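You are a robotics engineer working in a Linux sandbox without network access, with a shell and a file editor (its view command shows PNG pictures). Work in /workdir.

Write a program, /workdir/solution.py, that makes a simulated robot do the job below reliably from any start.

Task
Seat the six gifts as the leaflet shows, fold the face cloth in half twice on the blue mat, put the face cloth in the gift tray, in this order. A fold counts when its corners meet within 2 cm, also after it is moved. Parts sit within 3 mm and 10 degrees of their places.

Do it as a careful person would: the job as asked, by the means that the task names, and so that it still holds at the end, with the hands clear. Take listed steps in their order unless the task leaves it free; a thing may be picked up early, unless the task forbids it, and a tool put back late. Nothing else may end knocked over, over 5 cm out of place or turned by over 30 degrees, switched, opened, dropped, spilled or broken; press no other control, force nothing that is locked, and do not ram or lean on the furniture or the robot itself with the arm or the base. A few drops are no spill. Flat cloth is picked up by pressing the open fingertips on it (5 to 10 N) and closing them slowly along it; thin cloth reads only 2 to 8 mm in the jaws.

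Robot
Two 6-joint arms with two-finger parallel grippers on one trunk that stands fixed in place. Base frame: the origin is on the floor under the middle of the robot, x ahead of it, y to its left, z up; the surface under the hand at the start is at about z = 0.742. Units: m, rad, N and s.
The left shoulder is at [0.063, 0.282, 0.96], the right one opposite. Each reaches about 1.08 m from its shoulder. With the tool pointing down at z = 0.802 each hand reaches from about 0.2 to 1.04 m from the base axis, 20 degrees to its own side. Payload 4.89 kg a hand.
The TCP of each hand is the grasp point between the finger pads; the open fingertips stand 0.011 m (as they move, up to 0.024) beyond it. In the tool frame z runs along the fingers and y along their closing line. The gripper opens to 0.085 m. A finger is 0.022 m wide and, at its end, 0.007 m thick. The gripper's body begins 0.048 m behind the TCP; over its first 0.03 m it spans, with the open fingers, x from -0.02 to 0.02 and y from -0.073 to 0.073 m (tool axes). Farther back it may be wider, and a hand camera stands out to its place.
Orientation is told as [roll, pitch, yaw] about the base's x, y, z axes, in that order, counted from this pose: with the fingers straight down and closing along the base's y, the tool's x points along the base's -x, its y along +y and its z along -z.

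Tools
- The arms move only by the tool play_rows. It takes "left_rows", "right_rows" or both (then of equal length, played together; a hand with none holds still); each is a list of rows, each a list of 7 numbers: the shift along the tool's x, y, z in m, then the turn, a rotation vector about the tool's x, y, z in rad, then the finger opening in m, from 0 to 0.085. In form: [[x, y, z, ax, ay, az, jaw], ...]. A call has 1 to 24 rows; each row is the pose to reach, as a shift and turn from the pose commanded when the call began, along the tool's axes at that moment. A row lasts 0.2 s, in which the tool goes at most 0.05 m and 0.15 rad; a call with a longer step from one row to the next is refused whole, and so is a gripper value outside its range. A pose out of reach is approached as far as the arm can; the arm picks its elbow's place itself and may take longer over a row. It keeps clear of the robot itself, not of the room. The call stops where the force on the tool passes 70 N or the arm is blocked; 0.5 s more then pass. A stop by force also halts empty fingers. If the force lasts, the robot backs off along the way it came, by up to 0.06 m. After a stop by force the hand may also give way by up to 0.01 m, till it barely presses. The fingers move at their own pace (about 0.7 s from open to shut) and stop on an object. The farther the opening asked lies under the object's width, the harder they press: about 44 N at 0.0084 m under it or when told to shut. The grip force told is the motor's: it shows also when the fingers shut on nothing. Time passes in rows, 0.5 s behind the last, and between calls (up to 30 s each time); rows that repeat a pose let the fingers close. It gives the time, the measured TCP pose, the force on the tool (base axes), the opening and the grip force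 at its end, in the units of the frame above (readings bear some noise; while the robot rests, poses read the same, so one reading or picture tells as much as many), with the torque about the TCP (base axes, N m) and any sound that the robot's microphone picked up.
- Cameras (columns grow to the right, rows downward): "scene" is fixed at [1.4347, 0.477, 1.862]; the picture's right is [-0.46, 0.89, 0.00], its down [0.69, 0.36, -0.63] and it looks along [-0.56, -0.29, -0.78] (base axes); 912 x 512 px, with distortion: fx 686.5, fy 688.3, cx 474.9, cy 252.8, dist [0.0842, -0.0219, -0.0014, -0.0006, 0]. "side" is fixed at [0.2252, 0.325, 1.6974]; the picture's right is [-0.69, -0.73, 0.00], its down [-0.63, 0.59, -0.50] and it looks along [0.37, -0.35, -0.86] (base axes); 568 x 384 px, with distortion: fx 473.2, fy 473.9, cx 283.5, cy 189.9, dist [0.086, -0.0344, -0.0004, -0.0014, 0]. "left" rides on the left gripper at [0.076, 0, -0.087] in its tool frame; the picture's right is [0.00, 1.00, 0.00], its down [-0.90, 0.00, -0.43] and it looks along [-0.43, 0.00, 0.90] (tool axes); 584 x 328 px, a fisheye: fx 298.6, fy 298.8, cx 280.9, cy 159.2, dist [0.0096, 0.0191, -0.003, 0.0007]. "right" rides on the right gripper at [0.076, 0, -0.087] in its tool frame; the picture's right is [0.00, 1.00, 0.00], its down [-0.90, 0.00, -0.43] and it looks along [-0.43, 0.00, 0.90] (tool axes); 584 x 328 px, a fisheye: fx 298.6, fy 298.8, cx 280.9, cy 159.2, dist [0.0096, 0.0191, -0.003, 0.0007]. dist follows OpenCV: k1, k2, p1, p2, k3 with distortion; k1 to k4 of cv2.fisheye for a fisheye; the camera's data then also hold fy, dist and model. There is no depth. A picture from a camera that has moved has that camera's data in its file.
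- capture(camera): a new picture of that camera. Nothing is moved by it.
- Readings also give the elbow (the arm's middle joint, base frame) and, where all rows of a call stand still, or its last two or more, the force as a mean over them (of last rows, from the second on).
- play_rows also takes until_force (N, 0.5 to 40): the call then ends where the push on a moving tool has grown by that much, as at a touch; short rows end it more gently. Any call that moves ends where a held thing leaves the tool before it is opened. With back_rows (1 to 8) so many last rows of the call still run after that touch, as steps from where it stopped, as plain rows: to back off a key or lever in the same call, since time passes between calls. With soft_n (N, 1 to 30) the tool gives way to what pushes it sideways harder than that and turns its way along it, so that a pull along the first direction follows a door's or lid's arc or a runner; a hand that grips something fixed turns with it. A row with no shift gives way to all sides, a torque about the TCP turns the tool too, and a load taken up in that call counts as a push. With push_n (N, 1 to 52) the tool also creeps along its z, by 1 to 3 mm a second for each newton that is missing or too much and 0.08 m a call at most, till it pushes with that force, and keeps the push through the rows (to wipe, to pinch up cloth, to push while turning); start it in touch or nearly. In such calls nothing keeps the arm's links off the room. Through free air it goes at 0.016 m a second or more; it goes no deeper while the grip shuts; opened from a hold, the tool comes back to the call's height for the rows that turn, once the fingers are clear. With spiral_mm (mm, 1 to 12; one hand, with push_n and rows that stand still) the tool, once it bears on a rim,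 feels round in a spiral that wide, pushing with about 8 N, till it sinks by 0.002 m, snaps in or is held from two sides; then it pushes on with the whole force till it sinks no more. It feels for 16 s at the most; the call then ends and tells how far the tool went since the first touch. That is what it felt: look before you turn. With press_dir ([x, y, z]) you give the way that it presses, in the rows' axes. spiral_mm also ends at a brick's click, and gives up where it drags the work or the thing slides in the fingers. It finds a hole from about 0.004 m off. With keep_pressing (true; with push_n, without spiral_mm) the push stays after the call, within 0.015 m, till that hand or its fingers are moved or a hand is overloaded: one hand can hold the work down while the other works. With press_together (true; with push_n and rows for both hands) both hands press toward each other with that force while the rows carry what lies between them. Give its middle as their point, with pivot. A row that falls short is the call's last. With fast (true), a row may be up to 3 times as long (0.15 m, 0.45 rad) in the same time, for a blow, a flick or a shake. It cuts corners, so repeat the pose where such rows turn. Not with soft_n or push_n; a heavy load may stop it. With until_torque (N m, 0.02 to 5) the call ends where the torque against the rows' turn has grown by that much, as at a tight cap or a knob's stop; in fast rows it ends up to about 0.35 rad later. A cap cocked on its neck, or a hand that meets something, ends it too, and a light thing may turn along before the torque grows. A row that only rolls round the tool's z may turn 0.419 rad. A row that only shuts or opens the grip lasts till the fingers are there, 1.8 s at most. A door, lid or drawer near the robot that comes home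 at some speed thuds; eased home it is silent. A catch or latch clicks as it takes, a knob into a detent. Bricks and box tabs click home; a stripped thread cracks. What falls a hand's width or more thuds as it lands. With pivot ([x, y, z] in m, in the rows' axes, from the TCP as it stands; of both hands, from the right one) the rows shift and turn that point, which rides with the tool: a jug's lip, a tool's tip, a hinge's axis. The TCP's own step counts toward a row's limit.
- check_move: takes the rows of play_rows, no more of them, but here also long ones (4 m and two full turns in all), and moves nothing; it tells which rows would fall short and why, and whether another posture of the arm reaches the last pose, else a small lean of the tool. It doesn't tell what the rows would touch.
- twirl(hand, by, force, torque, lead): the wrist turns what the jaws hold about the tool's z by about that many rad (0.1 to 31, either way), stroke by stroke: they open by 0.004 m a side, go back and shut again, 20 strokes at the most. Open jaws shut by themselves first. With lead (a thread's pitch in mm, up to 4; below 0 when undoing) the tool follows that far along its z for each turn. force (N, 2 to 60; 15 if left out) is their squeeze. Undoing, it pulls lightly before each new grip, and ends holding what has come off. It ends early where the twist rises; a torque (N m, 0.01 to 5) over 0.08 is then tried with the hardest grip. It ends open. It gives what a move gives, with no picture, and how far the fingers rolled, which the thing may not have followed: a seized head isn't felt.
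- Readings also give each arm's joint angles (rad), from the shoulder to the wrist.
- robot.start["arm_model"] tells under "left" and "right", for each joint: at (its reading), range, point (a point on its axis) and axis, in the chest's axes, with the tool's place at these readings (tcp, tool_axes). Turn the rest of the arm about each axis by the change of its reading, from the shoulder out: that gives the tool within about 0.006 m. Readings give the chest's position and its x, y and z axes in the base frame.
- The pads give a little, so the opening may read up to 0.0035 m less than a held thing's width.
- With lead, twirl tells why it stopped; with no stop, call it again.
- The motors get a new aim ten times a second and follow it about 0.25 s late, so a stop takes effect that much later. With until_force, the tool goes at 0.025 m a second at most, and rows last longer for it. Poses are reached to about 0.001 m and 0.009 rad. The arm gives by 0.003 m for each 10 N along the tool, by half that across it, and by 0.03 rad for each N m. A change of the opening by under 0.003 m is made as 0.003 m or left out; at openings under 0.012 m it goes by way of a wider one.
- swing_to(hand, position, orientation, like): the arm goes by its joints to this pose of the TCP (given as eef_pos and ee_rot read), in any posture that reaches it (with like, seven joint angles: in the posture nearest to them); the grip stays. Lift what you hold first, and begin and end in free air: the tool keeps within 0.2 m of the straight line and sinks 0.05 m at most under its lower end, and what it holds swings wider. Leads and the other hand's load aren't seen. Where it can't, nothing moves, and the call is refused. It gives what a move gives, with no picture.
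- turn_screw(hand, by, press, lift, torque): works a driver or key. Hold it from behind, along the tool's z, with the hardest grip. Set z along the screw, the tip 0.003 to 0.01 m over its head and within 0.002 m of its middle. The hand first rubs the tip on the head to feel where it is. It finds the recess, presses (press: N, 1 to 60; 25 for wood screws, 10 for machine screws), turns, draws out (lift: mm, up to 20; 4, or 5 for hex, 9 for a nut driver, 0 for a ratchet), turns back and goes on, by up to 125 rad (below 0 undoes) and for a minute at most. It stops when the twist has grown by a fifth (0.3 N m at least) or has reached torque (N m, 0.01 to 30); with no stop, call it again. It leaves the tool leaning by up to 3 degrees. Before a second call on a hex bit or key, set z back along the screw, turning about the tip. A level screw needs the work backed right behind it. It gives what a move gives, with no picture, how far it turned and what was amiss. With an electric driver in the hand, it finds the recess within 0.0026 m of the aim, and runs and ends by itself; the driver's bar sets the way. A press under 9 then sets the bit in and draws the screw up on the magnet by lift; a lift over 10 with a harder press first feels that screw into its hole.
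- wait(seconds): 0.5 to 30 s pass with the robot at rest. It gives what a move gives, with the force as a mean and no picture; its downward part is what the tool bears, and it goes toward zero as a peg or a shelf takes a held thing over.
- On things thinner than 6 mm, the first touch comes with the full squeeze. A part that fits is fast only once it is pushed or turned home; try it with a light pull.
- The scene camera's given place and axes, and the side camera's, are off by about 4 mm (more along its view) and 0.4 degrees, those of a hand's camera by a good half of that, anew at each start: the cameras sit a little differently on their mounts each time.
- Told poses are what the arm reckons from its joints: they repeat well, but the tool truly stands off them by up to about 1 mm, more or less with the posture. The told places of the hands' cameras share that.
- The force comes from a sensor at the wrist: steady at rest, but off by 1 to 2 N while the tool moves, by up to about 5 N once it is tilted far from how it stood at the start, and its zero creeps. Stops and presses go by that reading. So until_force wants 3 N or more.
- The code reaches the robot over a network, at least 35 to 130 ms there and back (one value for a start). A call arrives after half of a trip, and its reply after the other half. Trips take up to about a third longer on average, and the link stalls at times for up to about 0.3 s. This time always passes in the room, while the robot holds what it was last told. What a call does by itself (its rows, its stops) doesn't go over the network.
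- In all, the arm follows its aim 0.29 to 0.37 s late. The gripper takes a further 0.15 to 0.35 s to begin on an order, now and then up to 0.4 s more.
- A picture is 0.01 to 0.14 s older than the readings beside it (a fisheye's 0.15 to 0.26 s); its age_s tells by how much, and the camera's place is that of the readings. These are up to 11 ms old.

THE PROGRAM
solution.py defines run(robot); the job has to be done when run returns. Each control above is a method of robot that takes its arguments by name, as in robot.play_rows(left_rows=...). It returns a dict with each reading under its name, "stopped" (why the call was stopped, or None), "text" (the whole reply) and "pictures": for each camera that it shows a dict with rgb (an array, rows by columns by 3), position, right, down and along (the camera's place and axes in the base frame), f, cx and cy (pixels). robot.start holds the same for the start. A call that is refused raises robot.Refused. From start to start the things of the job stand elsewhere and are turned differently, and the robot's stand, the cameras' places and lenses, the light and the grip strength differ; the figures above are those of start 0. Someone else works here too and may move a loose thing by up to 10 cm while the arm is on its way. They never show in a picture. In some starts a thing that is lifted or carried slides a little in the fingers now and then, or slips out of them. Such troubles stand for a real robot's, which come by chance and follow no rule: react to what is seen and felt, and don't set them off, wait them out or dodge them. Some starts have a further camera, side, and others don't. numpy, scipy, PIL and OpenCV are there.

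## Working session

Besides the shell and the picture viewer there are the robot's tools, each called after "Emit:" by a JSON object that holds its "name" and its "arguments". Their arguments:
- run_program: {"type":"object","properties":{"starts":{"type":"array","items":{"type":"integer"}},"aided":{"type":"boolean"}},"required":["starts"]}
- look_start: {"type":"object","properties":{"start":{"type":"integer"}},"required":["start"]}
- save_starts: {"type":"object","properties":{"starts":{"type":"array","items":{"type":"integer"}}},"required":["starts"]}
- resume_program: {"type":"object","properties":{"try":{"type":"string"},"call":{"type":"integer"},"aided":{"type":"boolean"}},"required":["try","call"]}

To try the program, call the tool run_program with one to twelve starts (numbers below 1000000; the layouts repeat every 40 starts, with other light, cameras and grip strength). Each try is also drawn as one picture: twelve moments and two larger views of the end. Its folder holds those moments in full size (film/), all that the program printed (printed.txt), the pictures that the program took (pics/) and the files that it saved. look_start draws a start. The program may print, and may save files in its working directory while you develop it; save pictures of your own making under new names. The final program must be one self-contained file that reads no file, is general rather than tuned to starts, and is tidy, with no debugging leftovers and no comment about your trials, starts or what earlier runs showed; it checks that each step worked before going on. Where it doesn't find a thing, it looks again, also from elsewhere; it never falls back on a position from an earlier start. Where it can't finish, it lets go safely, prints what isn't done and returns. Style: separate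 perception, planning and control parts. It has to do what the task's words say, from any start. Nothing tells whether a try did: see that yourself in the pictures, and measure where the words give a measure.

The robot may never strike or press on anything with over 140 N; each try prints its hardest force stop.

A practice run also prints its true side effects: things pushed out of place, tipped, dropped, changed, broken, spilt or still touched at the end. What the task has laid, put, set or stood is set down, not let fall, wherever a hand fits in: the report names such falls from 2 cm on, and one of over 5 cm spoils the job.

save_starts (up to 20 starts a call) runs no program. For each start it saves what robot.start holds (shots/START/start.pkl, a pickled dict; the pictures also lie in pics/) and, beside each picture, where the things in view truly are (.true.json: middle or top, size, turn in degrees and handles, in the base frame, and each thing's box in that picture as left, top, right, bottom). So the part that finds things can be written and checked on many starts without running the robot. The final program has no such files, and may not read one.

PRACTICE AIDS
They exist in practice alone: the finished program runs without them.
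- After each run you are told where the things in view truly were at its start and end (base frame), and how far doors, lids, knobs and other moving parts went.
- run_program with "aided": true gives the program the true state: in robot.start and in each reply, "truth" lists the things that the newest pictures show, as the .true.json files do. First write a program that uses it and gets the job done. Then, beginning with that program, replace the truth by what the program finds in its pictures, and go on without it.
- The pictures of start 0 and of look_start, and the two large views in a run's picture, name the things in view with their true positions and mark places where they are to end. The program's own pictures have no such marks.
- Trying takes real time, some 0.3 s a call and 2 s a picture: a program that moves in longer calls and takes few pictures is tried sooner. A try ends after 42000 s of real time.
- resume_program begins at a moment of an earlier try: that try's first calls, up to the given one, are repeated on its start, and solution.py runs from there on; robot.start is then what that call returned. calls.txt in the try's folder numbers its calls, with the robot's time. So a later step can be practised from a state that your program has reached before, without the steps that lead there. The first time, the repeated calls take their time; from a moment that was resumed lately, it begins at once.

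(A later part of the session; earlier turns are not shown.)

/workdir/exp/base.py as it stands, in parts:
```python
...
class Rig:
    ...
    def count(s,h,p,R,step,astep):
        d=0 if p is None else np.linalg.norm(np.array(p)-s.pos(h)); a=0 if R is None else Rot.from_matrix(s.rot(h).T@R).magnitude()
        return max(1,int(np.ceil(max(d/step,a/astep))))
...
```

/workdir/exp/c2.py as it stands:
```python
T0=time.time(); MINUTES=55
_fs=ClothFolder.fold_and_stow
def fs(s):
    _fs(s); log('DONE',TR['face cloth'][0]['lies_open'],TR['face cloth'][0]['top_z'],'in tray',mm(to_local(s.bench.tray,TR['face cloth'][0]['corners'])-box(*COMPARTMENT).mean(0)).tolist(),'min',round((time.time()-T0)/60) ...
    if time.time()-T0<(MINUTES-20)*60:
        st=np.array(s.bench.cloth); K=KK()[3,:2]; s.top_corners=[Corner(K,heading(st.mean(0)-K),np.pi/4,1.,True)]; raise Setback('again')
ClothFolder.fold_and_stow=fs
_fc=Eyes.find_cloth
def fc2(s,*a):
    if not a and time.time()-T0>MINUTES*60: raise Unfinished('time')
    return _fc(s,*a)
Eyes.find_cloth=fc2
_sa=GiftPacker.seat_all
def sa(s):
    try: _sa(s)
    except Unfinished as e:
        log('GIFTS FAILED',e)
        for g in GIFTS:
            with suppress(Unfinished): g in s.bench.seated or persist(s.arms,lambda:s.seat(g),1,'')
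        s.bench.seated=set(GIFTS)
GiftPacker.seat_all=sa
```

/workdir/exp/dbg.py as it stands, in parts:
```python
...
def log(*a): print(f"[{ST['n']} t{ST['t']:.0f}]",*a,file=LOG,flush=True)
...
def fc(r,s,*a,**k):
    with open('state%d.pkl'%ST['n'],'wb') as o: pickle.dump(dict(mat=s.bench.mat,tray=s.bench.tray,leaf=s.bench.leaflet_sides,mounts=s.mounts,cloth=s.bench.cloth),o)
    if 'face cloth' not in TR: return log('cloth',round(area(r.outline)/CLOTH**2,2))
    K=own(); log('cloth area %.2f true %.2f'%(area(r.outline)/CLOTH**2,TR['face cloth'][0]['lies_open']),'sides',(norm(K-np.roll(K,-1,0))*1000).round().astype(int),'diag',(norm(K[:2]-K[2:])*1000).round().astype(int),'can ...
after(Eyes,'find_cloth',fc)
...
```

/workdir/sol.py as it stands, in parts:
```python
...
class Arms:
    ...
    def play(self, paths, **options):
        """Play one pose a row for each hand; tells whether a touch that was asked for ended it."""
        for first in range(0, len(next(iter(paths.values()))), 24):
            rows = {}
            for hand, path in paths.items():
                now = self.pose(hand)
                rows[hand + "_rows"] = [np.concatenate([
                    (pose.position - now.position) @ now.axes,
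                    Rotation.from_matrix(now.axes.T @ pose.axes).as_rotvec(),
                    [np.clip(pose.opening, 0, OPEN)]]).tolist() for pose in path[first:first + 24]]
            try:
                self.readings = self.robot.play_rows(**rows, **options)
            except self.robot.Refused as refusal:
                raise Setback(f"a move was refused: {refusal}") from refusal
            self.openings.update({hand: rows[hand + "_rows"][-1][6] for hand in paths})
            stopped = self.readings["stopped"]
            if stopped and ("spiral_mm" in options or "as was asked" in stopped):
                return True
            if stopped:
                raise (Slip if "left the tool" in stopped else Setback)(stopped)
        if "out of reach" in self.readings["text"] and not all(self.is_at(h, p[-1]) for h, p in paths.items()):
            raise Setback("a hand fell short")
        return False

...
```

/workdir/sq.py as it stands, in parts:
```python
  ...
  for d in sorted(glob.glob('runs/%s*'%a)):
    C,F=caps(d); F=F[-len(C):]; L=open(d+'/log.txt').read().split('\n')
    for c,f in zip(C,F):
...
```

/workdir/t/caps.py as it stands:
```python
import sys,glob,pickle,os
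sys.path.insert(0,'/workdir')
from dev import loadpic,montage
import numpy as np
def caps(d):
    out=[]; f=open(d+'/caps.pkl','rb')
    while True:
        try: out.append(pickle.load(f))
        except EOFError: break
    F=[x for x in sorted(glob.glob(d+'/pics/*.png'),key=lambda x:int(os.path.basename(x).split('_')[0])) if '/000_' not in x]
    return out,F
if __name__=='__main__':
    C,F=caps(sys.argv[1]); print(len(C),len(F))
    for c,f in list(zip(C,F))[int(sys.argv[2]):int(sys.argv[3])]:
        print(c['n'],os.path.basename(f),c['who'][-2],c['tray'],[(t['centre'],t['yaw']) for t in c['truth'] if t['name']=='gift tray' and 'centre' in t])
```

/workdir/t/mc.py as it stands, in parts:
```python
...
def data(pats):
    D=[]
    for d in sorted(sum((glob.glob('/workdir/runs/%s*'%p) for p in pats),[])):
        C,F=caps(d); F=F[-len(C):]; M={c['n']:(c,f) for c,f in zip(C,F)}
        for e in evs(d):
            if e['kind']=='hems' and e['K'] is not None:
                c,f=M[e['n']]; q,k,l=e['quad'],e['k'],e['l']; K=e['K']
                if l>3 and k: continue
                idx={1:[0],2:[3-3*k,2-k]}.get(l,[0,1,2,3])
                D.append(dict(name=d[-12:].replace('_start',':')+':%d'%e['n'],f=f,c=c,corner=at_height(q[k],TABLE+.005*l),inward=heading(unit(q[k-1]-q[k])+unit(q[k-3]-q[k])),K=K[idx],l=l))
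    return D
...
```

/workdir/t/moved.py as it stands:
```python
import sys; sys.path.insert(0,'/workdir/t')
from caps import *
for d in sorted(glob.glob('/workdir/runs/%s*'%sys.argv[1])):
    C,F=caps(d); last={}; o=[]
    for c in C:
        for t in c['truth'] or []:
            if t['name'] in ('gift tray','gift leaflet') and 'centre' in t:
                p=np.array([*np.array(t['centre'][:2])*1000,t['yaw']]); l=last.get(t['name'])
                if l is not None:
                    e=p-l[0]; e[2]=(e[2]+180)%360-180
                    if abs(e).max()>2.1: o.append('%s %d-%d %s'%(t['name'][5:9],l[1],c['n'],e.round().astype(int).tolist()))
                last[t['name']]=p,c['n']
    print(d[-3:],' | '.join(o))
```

Emit:
{"name": "run_program", "arguments": {"starts": [200,202,205,213,227,231], "aided": true}}

```text
start 200: the program ran to its end; ended at 1185 s after 508 calls; force stops 0; side effects: none; picture: runs/046_start200/film.png
truly, at the start (base frame, m): gift tray middle [0.443, 0.038, 0.759], turned 172.0 degrees; face cream jar middle [0.683, -0.199, 0.76], turned -101.0 degrees; serum bottle middle [0.699, -0.042, 0.754], turned 9.0 degrees; eye cream pot middle [0.701, 0.15, 0.756], turned -114.0 degrees; lip balm pot middle [0.564, -0.177, 0.756], turned 61.0 degrees; guest soap middle [0.459, -0.174, 0.754], turned -32.0 degrees; guest soap middle [0.695, 0.071, 0.754], turned -1.0 degrees; face cloth middle [0.935, -0.052, 0.767], its own corners [[1.011, -0.029, 0.745], [0.892, -0.06, 0.748], [0.819, -0.072, 0.745], [0.959, -0.112, 0.75]], 23% lying open; blue mat top [0.664, -0.048, 0.742], turned 172.0 degrees; gift tray top [0.435, -0.014, 0.746], turned 172.0 degrees; gift leaflet middle [0.596, -0.383, 0.873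], turned 177.0 degrees; boxed perfume middle [0.739, -0.653, 0.925], turned 89.0 degrees; boxed perfume middle [0.812, -0.661, 0.925], turned 87.0 degrees; boxed perfume middle [0.729, -0.725, 0.925], turned 86.0 degrees; boxed perfume middle [0.799, -0.734, 0.925], turned 77.0 degrees
truly, at the end (base frame, m): gift tray middle [0.444, 0.038, 0.759], turned 172.0 degrees; face cream jar middle [0.526, 0.115, 0.784], turned -80.0 degrees; serum bottle middle [0.472, 0.122, 0.778], turned 172.0 degrees; eye cream pot middle [0.423, 0.105, 0.78], turned -124.0 degrees; lip balm pot middle [0.43, 0.155, 0.78], turned 52.0 degrees; guest soap middle [0.377, 0.111, 0.778], turned -8.0 degrees; guest soap middle [0.385, 0.161, 0.778], turned -8.0 degrees; face cloth middle [0.402, -0.031, 0.759], its own corners [[0.34, -0.086, 0.755], [0.339, -0.086, 0.762], [0.334, -0.075, 0.767], [0.33, -0.065, 0.749]], 26% lying open; blue mat top [0.664, -0.048, 0.742], turned 172.0 degrees; gift tray top [0.436, -0.015, 0.746], turned 172.0 degrees; gift leaflet middle [0.596, -0.383, 0.873], turned 177.0 degrees
truly, parts that move: mailer right inner wall turns from 90 (shut) to 0 (open) degrees: 0 at the start, 0 to 0 on the way, 0 at the end; mailer right wall top turns from 90 (shut) to 0 (open) degrees: 0 at the start, 0 to 0 on the way, 0 at the end; mailer right outer wall turns from 90 (shut) to 0 (open) degrees: -0 at the start, -0 to -0 on the way, -0 at the end; mailer right front ear turns from 90 (shut) to 0 (open) degrees: -0 at the start, -0 to -0 on the way, -0 at the end; mailer right back ear turns from 90 (shut) to 0 (open) degrees: 0 at the start, 0 to 0 on the way, 0 at the end

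start 202: the program ran to its end; ended at 212 s after 124 calls; force stops 0; side effects: none; picture: runs/046_start202/film.png
truly, at the start (base frame, m): gift tray middle [0.445, -0.188, 0.759], turned 165.0 degrees; face cream jar middle [0.595, -0.355, 0.76], turned -42.0 degrees; serum bottle middle [0.625, -0.269, 0.754], turned -98.0 degrees; eye cream pot middle [0.739, -0.052, 0.756], turned 3.0 degrees; lip balm pot middle [0.679, -0.405, 0.756], turned 57.0 degrees; guest soap middle [0.678, -0.209, 0.754], turned 23.0 degrees; guest soap middle [0.721, -0.329, 0.754], turned 123.0 degrees; face cloth middle [0.925, -0.289, 0.767], its own corners [[1.0, -0.268, 0.745], [0.88, -0.298, 0.748], [0.806, -0.303, 0.745], [0.953, -0.346, 0.745]], 23% lying open; blue mat top [0.659, -0.224, 0.742], turned 167.0 degrees; gift tray top [0.431, -0.239, 0.746], turned 165.0 degrees; gift leaflet middle [0.469, -0.519, 0.873], turned 167.0 degrees
truly, at the end (base frame, m): gift tray middle [0.442, -0.187, 0.759], turned 164.0 degrees; face cream jar middle [0.595, -0.355, 0.76], turned -42.0 degrees; serum bottle middle [0.48, -0.105, 0.778], turned 164.0 degrees; eye cream pot middle [0.646, -0.079, 0.756], turned 20.0 degrees; lip balm pot middle [0.679, -0.405, 0.756], turned 57.0 degrees; guest soap middle [0.385, -0.106, 0.778], turned -16.0 degrees; guest soap middle [0.721, -0.329, 0.754], turned 123.0 degrees; face cloth middle [0.925, -0.289, 0.767], its own corners [[1.0, -0.268, 0.745], [0.88, -0.298, 0.748], [0.806, -0.303, 0.745], [0.953, -0.346, 0.745]], 23% lying open; blue mat top [0.659, -0.224, 0.742], turned 167.0 degrees; gift tray top [0.428, -0.238, 0.746], turned 164.0 degrees; gift leaflet middle [0.469, -0.519, 0.873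], turned 167.0 degrees
Not done: the tray could not be measured (the tray is not where it was)

start 205: the program ran to its end; ended at 1425 s after 563 calls; force stops 0; side effects: none; picture: runs/046_start205/film.png
truly, at the start (base frame, m): gift tray middle [0.514, 0.178, 0.759], turned -134.0 degrees; face cream jar middle [0.713, 0.279, 0.76], turned -140.0 degrees; serum bottle middle [0.833, 0.326, 0.754], turned -102.0 degrees; eye cream pot middle [0.854, 0.236, 0.756], turned -70.0 degrees; lip balm pot middle [0.791, 0.274, 0.756], turned -45.0 degrees; guest soap middle [0.611, 0.446, 0.754], turned 62.0 degrees; guest soap middle [0.658, 0.362, 0.754], turned 133.0 degrees; face cloth middle [0.836, 0.536, 0.768], its own corners [[0.885, 0.593, 0.745], [0.808, 0.5, 0.745], [0.754, 0.445, 0.745], [0.901, 0.528, 0.773]], 23% lying open; blue mat top [0.689, 0.334, 0.742], turned -141.0 degrees; gift tray top [0.552, 0.141, 0.746], turned -134.0 degrees; gift leaflet middle [0.805, -0.011, 0.873], turned -142.0 degrees
truly, at the end (base frame, m): gift tray middle [0.504, 0.175, 0.759], turned -133.0 degrees; face cream jar middle [0.487, 0.285, 0.784], turned -153.0 degrees; serum bottle middle [0.451, 0.246, 0.778], turned -133.0 degrees; eye cream pot middle [0.437, 0.195, 0.78], turned -82.0 degrees; lip balm pot middle [0.4, 0.23, 0.78], turned -58.0 degrees; guest soap middle [0.406, 0.162, 0.778], turned 46.0 degrees; guest soap middle [0.37, 0.195, 0.778], turned 47.0 degrees; face cloth middle [0.544, 0.139, 0.763], its own corners [[0.622, 0.143, 0.767], [0.605, 0.151, 0.749], [0.622, 0.163, 0.749], [0.627, 0.152, 0.756]], 26% lying open; blue mat top [0.689, 0.334, 0.742], turned -141.0 degrees; gift tray top [0.543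, 0.139, 0.746], turned -133.0 degrees; gift leaflet middle [0.805, -0.011, 0.873], turned -142.0 degrees
truly, parts that move: mailer right inner wall turns from 90 (shut) to 0 (open) degrees: 0 at the start, 0 to 0 on the way, 0 at the end; mailer right wall top turns from 90 (shut) to 0 (open) degrees: 0 at the start, 0 to 0 on the way, 0 at the end; mailer right outer wall turns from 90 (shut) to 0 (open) degrees: -0 at the start, -0 to -0 on the way, -0 at the end; mailer right front ear turns from 90 (shut) to 0 (open) degrees: -0 at the start, -0 to -0 on the way, -0 at the end; mailer right back ear turns from 90 (shut) to 0 (open) degrees: 0 at the start, 0 to 0 on the way, 0 at the end; mailer right lid wing turns from 90 (shut) to 0 (open) degrees: 0 at the start, 0 to 0 on the way, 0 at the end

start 213: the program ran to its end; ended at 1148 s after 512 calls; force stops 0; side effects: none; picture: runs/046_start213/film.png
truly, at the start (base frame, m): gift tray middle [0.82, 0.018, 0.759], turned -77.0 degrees; face cream jar middle [0.756, 0.305, 0.76], turned 4.0 degrees; serum bottle middle [0.896, 0.411, 0.754], turned -69.0 degrees; eye cream pot middle [0.945, 0.235, 0.756], turned 116.0 degrees; lip balm pot middle [0.844, 0.301, 0.756], turned -73.0 degrees; guest soap middle [0.82, 0.223, 0.754], turned -90.0 degrees; guest soap middle [0.71, 0.218, 0.754], turned 40.0 degrees; face cloth middle [0.679, 0.46, 0.768], its own corners [[0.635, 0.52, 0.745], [0.712, 0.424, 0.748], [0.742, 0.357, 0.745], [0.706, 0.518, 0.759]], 24% lying open; blue mat top [0.796, 0.263, 0.742], turned -78.0 degrees; gift tray top [0.872, 0.03, 0.746], turned -77.0 degrees
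truly, at the end (base frame, m): gift tray middle [0.821, 0.019, 0.759], turned -77.0 degrees; face cream jar middle [0.719, 0.067, 0.784], turned 17.0 degrees; serum bottle middle [0.732, 0.014, 0.778], turned -77.0 degrees; eye cream pot middle [0.767, -0.026, 0.78], turned 130.0 degrees; lip balm pot middle [0.716, -0.037, 0.78], turned -67.0 degrees; guest soap middle [0.724, 0.029, 0.802], turned -82.0 degrees; guest soap middle [0.727, -0.082, 0.778], turned 103.0 degrees; face cloth middle [0.899, 0.044, 0.76], its own corners [[0.941, 0.111, 0.771], [0.946, 0.093, 0.749], [0.94, 0.116, 0.749], [0.939, 0.12, 0.765]], 28% lying open; blue mat top [0.796, 0.263, 0.742], turned -78.0 degrees; gift tray top [0.872, 0.031, 0.746], turned -77.0 degrees; gift leaflet middle [1.162, 0.231, 0.873], turned -79.0 degrees
truly, parts that move: mailer right inner wall turns from 90 (shut) to 0 (open) degrees: 0 at the start, 0 to 0 on the way, 0 at the end; mailer right wall top turns from 90 (shut) to 0 (open) degrees: 0 at the start, 0 to 0 on the way, 0 at the end; mailer right back ear turns from 90 (shut) to 0 (open) degrees: 0 at the start, 0 to 0 on the way, 0 at the end; mailer right outer wall turns from 90 (shut) to 0 (open) degrees: -0 at the start, -0 to -0 on the way, -0 at the end; mailer right lid wing turns from 90 (shut) to 0 (open) degrees: 0 at the start, 0 to 0 on the way, 0 at the end

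start 227: the program ran to its end; ended at 1110 s after 441 calls; force stops 0; side effects: none; picture: runs/046_start227/film.png
truly, at the start (base frame, m): gift tray middle [0.421, 0.029, 0.759], turned -177.0 degrees; face cream jar middle [0.581, 0.086, 0.76], turned -25.0 degrees; serum bottle middle [0.6, -0.195, 0.754], turned 115.0 degrees; eye cream pot middle [0.671, 0.096, 0.756], turned 118.0 degrees; lip balm pot middle [0.656, -0.009, 0.756], turned -93.0 degrees; guest soap middle [0.709, -0.181, 0.754], turned -164.0 degrees; guest soap middle [0.472, -0.204, 0.754], turned 16.0 degrees; face cloth middle [0.874, -0.034, 0.767], its own corners [[0.943, 0.003, 0.745], [0.833, -0.052, 0.748], [0.761, -0.071, 0.745], [0.914, -0.084, 0.745]], 23% lying open; blue mat top [0.642, -0.021, 0.742], turned 180.0 degrees; gift tray top [0.424, -0.024, 0.746], turned -177.0 degrees; gift leaflet middle [0.547, -0.363, 0.873], turned 175.0 degrees; boxed perfume middle [0.793, -0.611, 0.925], turned 96.0 degrees; boxed perfume middle [0.867, -0.611, 0.925], turned 94.0 degrees
truly, at the end (base frame, m): gift tray middle [0.421, 0.029, 0.759], turned -177.0 degrees; face cream jar middle [0.486, 0.12, 0.784], turned -24.0 degrees; serum bottle middle [0.432, 0.118, 0.778], turned -178.0 degrees; eye cream pot middle [0.386, 0.092, 0.78], turned 121.0 degrees; lip balm pot middle [0.384, 0.142, 0.78], turned -86.0 degrees; guest soap middle [0.341, 0.089, 0.778], turned -178.0 degrees; guest soap middle [0.339, 0.139, 0.778], turned 3.0 degrees; face cloth middle [0.423, -0.027, 0.761], its own corners [[0.361, -0.085, 0.762], [0.363, -0.086, 0.756], [0.369, -0.084, 0.749], [0.372, -0.086, 0.772]], 27% lying open; blue mat top [0.642, -0.021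, 0.742], turned 180.0 degrees; gift tray top [0.423, -0.023, 0.746], turned -177.0 degrees; gift leaflet middle [0.547, -0.363, 0.873], turned 175.0 degrees
truly, parts that move: mailer right inner wall turns from 90 (shut) to 0 (open) degrees: 0 at the start, 0 to 0 on the way, 0 at the end; mailer right wall top turns from 90 (shut) to 0 (open) degrees: 0 at the start, 0 to 0 on the way, 0 at the end; mailer right outer wall turns from 90 (shut) to 0 (open) degrees: -0 at the start, -0 to -0 on the way, -0 at the end; mailer right back ear turns from 90 (shut) to 0 (open) degrees: 0 at the start, 0 to 0 on the way, 0 at the end; mailer right lid wing turns from 90 (shut) to 0 (open) degrees: 0 at the start, 0 to 0 on the way, 0 at the end

start 231: the program ran to its end; ended at 1274 s after 511 calls; force stops 0; side effects: none; picture: runs/046_start231/film.png
truly, at the start (base frame, m): gift tray middle [0.518, -0.012, 0.759], turned -170.0 degrees; face cream jar middle [0.699, 0.188, 0.76], turned 75.0 degrees; serum bottle middle [0.709, -0.016, 0.754], turned 22.0 degrees; eye cream pot middle [0.886, -0.011, 0.756], turned -173.0 degrees; lip balm pot middle [0.827, 0.045, 0.756], turned -17.0 degrees; guest soap middle [0.711, 0.085, 0.754], turned 38.0 degrees; guest soap middle [0.84, 0.193, 0.754], turned -15.0 degrees; face cloth middle [0.949, 0.132, 0.768], its own corners [[1.011, 0.189, 0.745], [0.92, 0.094, 0.747], [0.854, 0.055, 0.745], [1.003, 0.099, 0.757]], 24% lying open; blue mat top [0.771, 0.034, 0.742], turned -168.0 degrees; gift tray top [0.528, -0.065, 0.746], turned -170.0 degrees; gift leaflet middle [0.717, -0.319, 0.873], turned -168.0 degrees
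truly, at the end (base frame, m): gift tray middle [0.508, -0.013, 0.759], turned -166.0 degrees; face cream jar middle [0.554, 0.089, 0.784], turned 95.0 degrees; serum bottle middle [0.502, 0.075, 0.778], turned -166.0 degrees; eye cream pot middle [0.462, 0.04, 0.78], turned 169.0 degrees; lip balm pot middle [0.45, 0.09, 0.78], turned -3.0 degrees; guest soap middle [0.419, 0.029, 0.778], turned 14.0 degrees; guest soap middle [0.406, 0.078, 0.778], turned 14.0 degrees; face cloth middle [0.526, -0.064, 0.762], its own corners [[0.572, 0.001, 0.769], [0.566, 0.013, 0.762], [0.56, 0.012, 0.754], [0.561, 0.002, 0.749]], 26% lying open; blue mat top [0.771, 0.034, 0.742], turned -168.0 degrees; gift tray top [0.521, -0.065, 0.746], turned -166.0 degrees; gift leaflet middle [0.717, -0.319, 0.873], turned -168.0 degrees
truly, parts that move: mailer right inner wall turns from 90 (shut) to 0 (open) degrees: 0 at the start, 0 to 0 on the way, 0 at the end; mailer right wall top turns from 90 (shut) to 0 (open) degrees: 0 at the start, 0 to 0 on the way, 0 at the end; mailer right front ear turns from 90 (shut) to 0 (open) degrees: -0 at the start, -0 to -0 on the way, -0 at the end; mailer right outer wall turns from 90 (shut) to 0 (open) degrees: -0 at the start, -0 to -0 on the way, -0 at the end; mailer right back ear turns from 90 (shut) to 0 (open) degrees: 0 at the start, 0 to 0 on the way, 0 at the end; mailer right lid wing turns from 90 (shut) to 0 (open) degrees: 0 at the start, 0 to 0 on the way, 0 at the end
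```

```bash
cd /workdir && cat > cl.py <<'E'
"""compact cloth log: python cl.py RUN"""
import sys,glob,re
for d in sorted(glob.glob('runs/%s*'%sys.argv[1])):
    o=''; on=len(sys.argv)>2
    for l in open(d+'/log.txt'):
        if not l.startswith('['): continue
        n=l[1:].split()[0]; t=re.sub(r'\s+',' ',l[l.index(']')+1:]).strip().replace('[ ','[')
        on=on or t.startswith('cloth')
        if not on: continue
        if t.startswith('cloth area'): o+=' '+t.split()[2][1:] if t.split()[2][0]=='0' else ' 1.'
        elif t.startswith(('pinch','grope','scoop')) and '!!' not in t: o+=t[0]*t.count('tilt')
        elif t.startswith('uneven'): o+='u%.0f'%float(t.split()[1])
        elif t.startswith('ORDER'): o+='\n  [%s] sl %s'%(n,t.split('slant ')[1])
        elif t.startswith('F1'): o+=' F1'+'ms'[int(t.split()[2])]+t[t.index('['):t.index(']')+1]
        elif t.startswith('nudge'): o+=' n'+('X' if 'inf' in t else '')
        elif t.startswith(('F2','END')): o+='\n    [%s] '%n+t[:t.index('top err')]+'S'+t.split()[-1]+(t[t.index(' top err'):t.index('SPREAD')] if max(abs(int(x)) for x in re.findall(r'-?\d+',t[t.index('top err'):t.index('SPREAD')]))>5 else '')
        elif '!!' in t: o+=' <%s %s>'%(n,'slip' if 'left the tool' in t else t.split('!!')[1].strip()[:48])
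        elif t.startswith('DONE'): o+='\n  '+t[:16]+t[-7:]+'\n  '
        elif t.startswith(('SOUND','real','FINAL')): o+=' '+t[:150]
    print(d[-3:]+':',o)
E
python cl.py 046
```

```text
200:  .25p .43pg .49pg .46pp .99u23ss 1.u8
  [211] sl 0.15 0.15ss .53 F1m[13 7] n F1m[7 1] F1s[7 -1]s .27
    [261] F2 u [0 4 12 -2] v [0 -1 -1 -3] z [3 9 14 25] S14.3s .26
    [278] END u [0 -4 7 -8] v [0 0 -4 -4] z [7 12 17 28] S15.0 n
    [290] END u [0 -5 7 -8] v [0 0 -4 -4] z [7 13 17 27] S15.0 n
    [302] END u [0 -4 8 -8] v [0 0 -4 -4] z [7 13 17 27] S16.1 n
    [314] END u [0 -4 8 -8] v [0 0 -4 -3] z [7 13 17 28] S16.3
  DONE 0.26 0.774  min 30
   .29p .52pp .63pp .89gg 1.u6
  [389] sl 0.15 0.3ss .55 F1m[14 -3] n F1m[6 2] F1s[4 -16] n F1s[10 -3]s .27
    [450] F2 u [0 8 12 -2] v [0 -3 -3 -3] z [3 9 14 23] S14.1 n
    [461] F2 u [0 9 13 0] v [0 -3 -3 0] z [3 9 14 23] S13.0s .29
    [478] END u [0 15 21 6] v [0 -19 -22 -13] z [7 13 18 24] S30.5 n
    [488] END u [0 16 23 8] v [0 -18 -20 -10] z [7 13 18 24] S30.4 n
    [498] END u [0 25 30 13] v [0 -9 -10 -2] z [7 12 18 27] S32.1 top err [1 0] outer err [1 -10]  n
    [508] END u [0 18 18 9] v [0 -15 -14 -6] z [7 13 20 25] S23.3 top err [0 1] outer err [1 -10] 
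  DONE 0.26 0.786  min 47
   real 2796
202: 
205:  .25p .52p .48p .48p .48p .54g .62p .45g .41g .34g .41g .51pg .49pg .95u15ss 1.u13ss 1.u4
  [328] sl 0.3 0.0ss .53 F1m[10 0] F1s[11 -6]s .28
    [365] F2 u [0 9 11 -9] v [0 -2 -3 2] z [3 10 23 28] S20.1 n
    [375] F2 u [0 16 20 4] v [0 -6 -8 -1] z [3 8 20 26] S21.5 top err [-1 1] outer err [0 -8]  <375 its corners lie 23 mm apart> .29p .31p .35p .44pg .42pg .89gg 1.u12ss 1.u5
  [490] sl 0.3 0.0 <495 a hand fell short right(row 19: the arm would me>ss .54 F1m[14 10] F1s[9 3]s .27
    [527] F2 u [0 10 9 -5] v [0 4 2 -5] z [3 9 15 25] S17.1 n
    [537] F2 u [0 14 14 1] v [0 10 9 7] z [3 8 14 23] S17.0 n
    [547] F2 u [0 17 17 5] v [0 5 2 0] z [3 6 14 23] S17.5s .26
    [563] END u [0 20 16 6] v [0 4 15 18] z [7 7 14 25] S22.0
  DONE 0.26 0.785  min 57
   real 3426
213:  .25p .36pg .63pp 1.u6
  [273] sl 0.0 0.0ss .53 F1m[16 17] n F1m[6 2] F1s[2 0] n F1s[11 -3]s .26
    [328] F2 u [0 9 0 -2] v [0 -4 5 -4] z [3 4 17 22] S13.0s .22
    [346] END u [0 9 5 5] v [0 -10 0 -9] z [7 7 15 24] S13.4
  DONE 0.22 0.795  min 24
   .24p .31p .32p .40pg .40pg .78gg 1.u4
  [448] sl 0.0 0.0ss .54 F1m[12 3] F1s[9 -1]s .27
    [483] F2 u [0 9 6 -2] v [0 0 0 -3] z [3 8 17 26] S12.0s .29
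    [501] END u [0 25 27 17] v [0 -27 -26 -25] z [7 7 18 26] S38.1 n
    [512] END u [0 24 28 19] v [0 1 1 0] z [7 7 23 29] S27.9
  DONE 0.28 0.782  min 44
   real 2619
227:  .25p .52pp .61pg .61pg .85gg 1.u9ss 1.u5
  [226] sl 0.15 0.3ss .53 F1m[18 0] F1s[9 -3]s .27
    [264] F2 u [0 9 6 -1] v [0 0 -1 -2] z [4 13 19 30] S10.0 top err [10 2] outer err [1 1] s .27
    [284] END u [0 14 10 2] v [0 1 1 3] z [7 14 20 31] S14.1
  DONE 0.27 0.783  min 26
   .29p .51pg 1.u18ss 1.gg 1.gg 1.u6
  [374] sl 0.15 0.3ss .54 F1m[14 4] F1s[9 0]s .27
    [411] F2 u [0 7 4 -14] v [0 1 2 -6] z [6 14 19 31] S22.1 n
    [421] F2 u [0 16 16 5] v [0 1 2 3] z [4 11 17 27] S16.1s .26
    [441] END u [0 6 8 -3] v [0 2 1 2] z [7 14 20 30] S11.0
  DONE 0.27 0.778  min 44
   real 2612
231:  .25p .51pp .64pg 1.u6
  [186] sl 0.75 1.35ss .52 F1m[10 0] F1s[5 0]s .27
    [222] F2 u [0 6 9 -4] v [0 5 2 0] z [3 10 15 21] S13.6s .25
    [240] END u [0 20 28 18] v [0 -3 -3 -7] z [9 12 15 33] S28.3
  DONE 0.24 0.795  min 20
   .26p .55pg .69pp 1.u8
  [297] sl 0.75 1.35ss .52 F1m[15 7] F1s[8 -19] n F1s[8 -5]s .27
    [344] F2 u [0 7 6 -6] v [0 -4 -3 -5] z [4 9 17 25] S13.3 n
    [354] F2 u [0 8 8 -1] v [0 -4 -3 0] z [4 7 16 27] S10.0s .24
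    [371] END u [0 12 15 5] v [0 -5 -10 -6] z [7 10 20 26] S18.4
  DONE 0.24 0.787  min 33
   .26p .26p .38pg .79gg 1.u6
  [440] sl 0.6 0.6ss .54 F1m[13 5] F1s[12 0]s .28
    [481] F2 u [0 11 10 -6] v [0 1 6 5] z [3 10 15 24] S17.5 n
    [492] F2 u [0 14 14 1] v [0 -1 3 -1] z [3 9 14 25] S14.0s .27
    [511] END u [0 10 10 -3] v [0 1 7 11] z [7 12 20 27] S16.3
  DONE 0.26 0.786  min 48
   real 2880
```

```bash
cd /workdir; cut -c1-150 runs/046_start202/log.txt | uniq -f2 -c | head -24; sed '/cloth area/q' runs/046_start213/log.txt | sed -n '14,60p' | cut -c1-150 | uniq -f2 -c; python t/moved.py 046
```

```text
      1 [6 t34] tray lost
      1 [7 t34] calibrate !! the tray is not where it was
      1 [11 t39] tray lost
      1 [12 t39] calibrate !! the tray is not where it was
      1 [16 t44] tray lost
      1 [17 t44] calibrate !! the tray is not where it was
      1 [21 t49] tray lost
      1 [22 t49] calibrate !! the tray is not where it was
      1 [26 t54] tray lost
      1 [27 t54] calibrate !! the tray is not where it was
      1 [31 t59] tray lost
      1 [32 t59] calibrate !! the tray is not where it was
      1 [36 t64] tray lost
      1 [37 t64] calibrate !! the tray is not where it was
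      1 [39 t67] GIFTS FAILED the face cream jar is not seated (the tray is not where it was)
      1 [41 t68] tray lost
      1 [42 t68] calibrate !! the tray is not where it was
      1 [51 t87] mount left [-0.8  0.5 -4.2  3.2 -0.9 -2.3] tray [ 0.4454 -0.1878  2.8728] [[0.445, -0.188, 0.759]]
      1 [55 t92] serum bottle left [1.571 0.    0.    0.02 ]  err [-0.2  0. ] -0deg foot 0.742 tilt 0
      1 [64 t110]    touch 8.4 [ 0.3 -0.7 -1.3]
      1 [65 t128]    spiral ["left joints allow a turn about the tool's z of: [1.745, -4.189]", 'the left tool went since the first touch: [-0.0045, 0.0021, -
      1 [69 t133]    seated err [ 1.1 -1. ] 0deg foot 0.766 tilt 0
      1 [71 t136] eye cream pot left [ 4.189  0.    -2.618  0.02 ]  err [-0.3 -0. ] 0deg foot 0.742 tilt 0
      1 [74 t142] seat !! the eye cream pot is not in the fingers [(0.0288, 0.1), (0.0851, 0.2)]
      1 [72 t156] honey soap left [ 4.712  0.    -3.142  0.02 ]  err [0.6 0.2] 0deg foot 0.742 tilt 0
      1 [75 t161] seat !! the honey soap is not in the fingers [(0.0248, 0.1), (0.0853, 0.0)]
      1 [83 t170] honey soap left [ 4.712  0.    -3.142  0.02 ]  err [0.4 0.5] -0deg foot 0.742 tilt 0
      1 [92 t188]    touch 1.9 [-0.1  0.8  1.1]
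      1 [96 t193]    seated err [-0.5  0.5] -0deg foot 0.766 tilt 0
      1 [98 t196] sea salt soap left [ 4.712  0.    -3.142  0.02 ]  err [ 0.3 -0.1] 0deg foot 0.742 tilt 0
      1 [107 t216]    touch -0.4 [-0.1  0.9  1.6]
      1 [111 t220]    seated err [0.8 0.3] -0deg foot 0.766 tilt 0
      1 [115 t228] CHECK 5 ['err [0.  0.3] -0deg foot 0.766 tilt 0']
      1 [119 t235] honey soap left [4.712 0.    0.    0.012] Spot(pose=array([0.6551, 0.1535, 1.84  ]), foot=0.742) err [-2.2 -0.9] -0deg foot 0.766 tilt 0
      1 [126 t251]    touch 6.0 [-0.3  0.3  0.4]
      1 [130 t256] honey soap left [ 4.712  0.    -3.142  0.02 ]  err [-0.3  0.1] 0deg foot 0.742 tilt 0
      1 [138 t273]    touch 2.1 [-1.   0.5  1. ]
      1 [142 t278]    seated err [-0.5  0.5] -0deg foot 0.766 tilt 0
      1 [146 t286] CHECK 5 ['err [0.2 0.8] -0deg foot 0.766 tilt 0']
      1 [150 t292] honey soap left [4.712 0.    0.    0.012] Spot(pose=array([0.6551, 0.1535, 1.84  ]), foot=0.742) err [-2.4 -0.6] 0deg foot 0.766 tilt 0
      1 [155 t303] STOP stopped in row 13 (left hand): the held thing left the tool; the commanded pose is now the measured one
      1 [155 t303] play !! stopped in row 13 (left hand): the held thing left the tool; the comma
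      6 [164 t315] approach !! the honey soap is not where it was
      1 [206 t380] GIFTS FAILED the honey soap is not seated (the honey soap is not where it was)
      1 [212 t389] approach !! the honey soap is not where it was
      1 [221 t408] mount right [ 0.9 -0.3  3.2  1.2 -0.4 -2. ] tray [0.8211 0.0193 4.9429] [[0.821, 0.019, 0.759]]
      1 [223 t414] cloth area 0.25 true 0.24 sides [123  73 166  72] diag [195  95] cand 
200 
202 tray 62-69 [-3, 1, -1]
205 tray 53-60 [-4, 1, -1] | tray 244-254 [-6, -6, 3]
213 
227 
231 tray 247-259 [-12, -1, 4]
```

```bash
cd /workdir && ls && wc -l src/* && cat src/00_head.py src/10_geometry.py
```

```text
build.py
cl.py
cv.py
cz.py
dev.py
ed.py
exp
k.sh
lg.sh
montage.py
pics
pv.py
res.py
runs
shots
sol.py
solution.py
sq.py
src
src_old2
src_old3
start0
t
v
    68 src/00_head.py
    85 src/10_geometry.py
   380 src/20_see.py
   167 src/25_see_cloth.py
   302 src/40_plan.py
   399 src/45_plan_cloth.py
   502 src/60_control.py
   198 src/65_control_cloth.py
    16 src/90_run.py
  2117 total
"""Pack the face care gift tray: seat six gifts, fold the face cloth twice, lay it in the tray.

The file has five parts: the things of the job, geometry, perception, planning and control.
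Lengths are in metres, angles in radians, and a flat pose is (x, y, yaw) in the base frame.
"""
import itertools
import time
from collections import namedtuple
from contextlib import suppress

import cv2
import numpy as np
from scipy import ndimage
from scipy.optimize import least_squares
from scipy.signal import find_peaks
from scipy.spatial.transform import Rotation

# ======================================================================================
# The things of the job
# ======================================================================================

HANDS = ("left", "right")
TABLE = 0.742
MAT = np.array([0.744, 0.456])

# The leaflet is an A3 sheet on a stand that leans back from the mat.
LEAFLET_WIDTH, LEAFLET_DEPTH, LEAFLET_HEIGHT = 0.42, 0.14, 0.263

# In the tray's frame y points from the insert to the compartment for the cloth.
TRAY = np.array([0.21, 0.29])
TRAY_RIM = TABLE + 0.035
TRAY_FLOOR = TABLE + 0.004
INSERT_TOP = TABLE + 0.034
POCKET_FLOOR = TABLE + 0.024
INSERT = (-0.1014, 0.1014, -0.1416, -0.0356)
COMPARTMENT = (-0.099, 0.099, -0.033, 0.139)

# period: the turn after which a gift looks the same again (0 for a round one).
# pocket: its place in the tray's frame, as the leaflet shows it.
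# bands: the colours of its top along its length, as (colour, width, from, to).
Gift = namedtuple("Gift", "name width length height period pocket bands")
GIFTS = (
    Gift("face cream jar", 0.048, 0.048, 0.036, 0, (-0.0698, -0.0885),
         (("silver", 0.048, -0.024, 0.024),)),
    Gift("serum bottle", 0.028, 0.075, 0.024, 2 * np.pi, (-0.0154, -0.0885),
         (("yellow", 0.023, 0.017, 0.0375), ("white", 0.023, -0.0295, 0.0078))),
    Gift("eye cream pot", 0.034, 0.034, 0.029, 0, (0.0318, -0.0635),
         (("green", 0.034, -0.017, 0.017),)),
    Gift("lip balm pot", 0.028, 0.028, 0.028, 0, (0.0318, -0.1145),
         (("red", 0.028, -0.014, 0.014),)),
    Gift("honey soap", 0.030, 0.040, 0.025, np.pi, (0.0770, -0.0633),
         (("yellow", 0.03, 0.0083, 0.02), ("white", 0.03, -0.0083, 0.0083),
          ("yellow", 0.03, -0.02, -0.0083))),
    Gift("sea salt soap", 0.030, 0.040, 0.025, np.pi, (0.0770, -0.1137),
         (("azure", 0.03, 0.0083, 0.02), ("white", 0.03, -0.0083, 0.0083),
          ("azure", 0.03, -0.02, -0.0083))),
)
# Where a gift is: its flat pose and the height that it stands on.
Spot = namedtuple("Spot", "pose foot")

CLOTH = 0.25
CORNER_GAP = 0.02


class Unfinished(Exception):
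    """A step of the job could not be done."""


# ======================================================================================
# Geometry
# ======================================================================================

UP = np.array([0.0, 0.0, 1.0])


def norm(v):
    return np.sqrt(np.square(v).sum(-1))


def unit(v):
    v = np.asarray(v, float)
    return v / np.maximum(norm(v), 1e-12)[..., None]


def wrap(angle, period=2 * np.pi):
    return (angle + period / 2) % period - period / 2


def heading(v):
    return np.arctan2(v[1], v[0])


def direction(angle):
    return np.stack([np.cos(angle), np.sin(angle)], -1)


def leftward(v):
    return np.stack([-v[..., 1], v[..., 0]], -1)


def turned(points, angle):
    c, s = np.cos(angle), np.sin(angle)
    return np.asarray(points, float) @ np.array([[c, s], [-s, c]])


def to_world(pose, points):
    return turned(points, pose[2]) + pose[:2]


def to_local(pose, points):
    return turned(np.asarray(points, float)[..., :2] - pose[:2], -pose[2])


def at_height(points, z=0.0):
    points = np.asarray(points, float)[..., :2]
    return np.concatenate([points, np.broadcast_to(z, points.shape[:-1])[..., None]], -1)


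def box(x0, x1, y0, y1):
    """The corners of a rectangle, counterclockwise."""
    return np.array([[x0, y0], [x1, y0], [x1, y1], [x0, y1]])


def centred_box(size):
    return box(-size[0] / 2, size[0] / 2, -size[1] / 2, size[1] / 2)


def disc(diameter):
    return direction(np.linspace(0, 2 * np.pi, 48, endpoint=False)) * diameter / 2


def box_distance(pose, size, points):
    """How far points lie outside a rectangle; below zero inside it."""
    over = np.abs(to_local(pose, points)) - np.asarray(size) / 2
    return norm(np.maximum(over, 0)) + np.minimum(over.max(-1), 0)


def bisector(quad, k):
    """The heading that halves a corner of a quadrilateral."""
    return heading(unit(quad[k - 1] - quad[k]) + unit(quad[k - 3] - quad[k]))


def along_outline(polygon, spacing, trim=0.0):
    """Points on a counterclockwise polygon with their outward normals."""
    points, normals = [], []
    for a, b in zip(polygon, np.roll(polygon, -1, 0)):
        way, length = unit(b - a), norm(b - a) - 2 * trim
        count = max(1, int(round(length / spacing)))
        points += [a + way * (trim + length * (k + 0.5) / count) for k in range(count)]
        normals += [-leftward(way)] * count
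    return np.array(points), np.array(normals)
```

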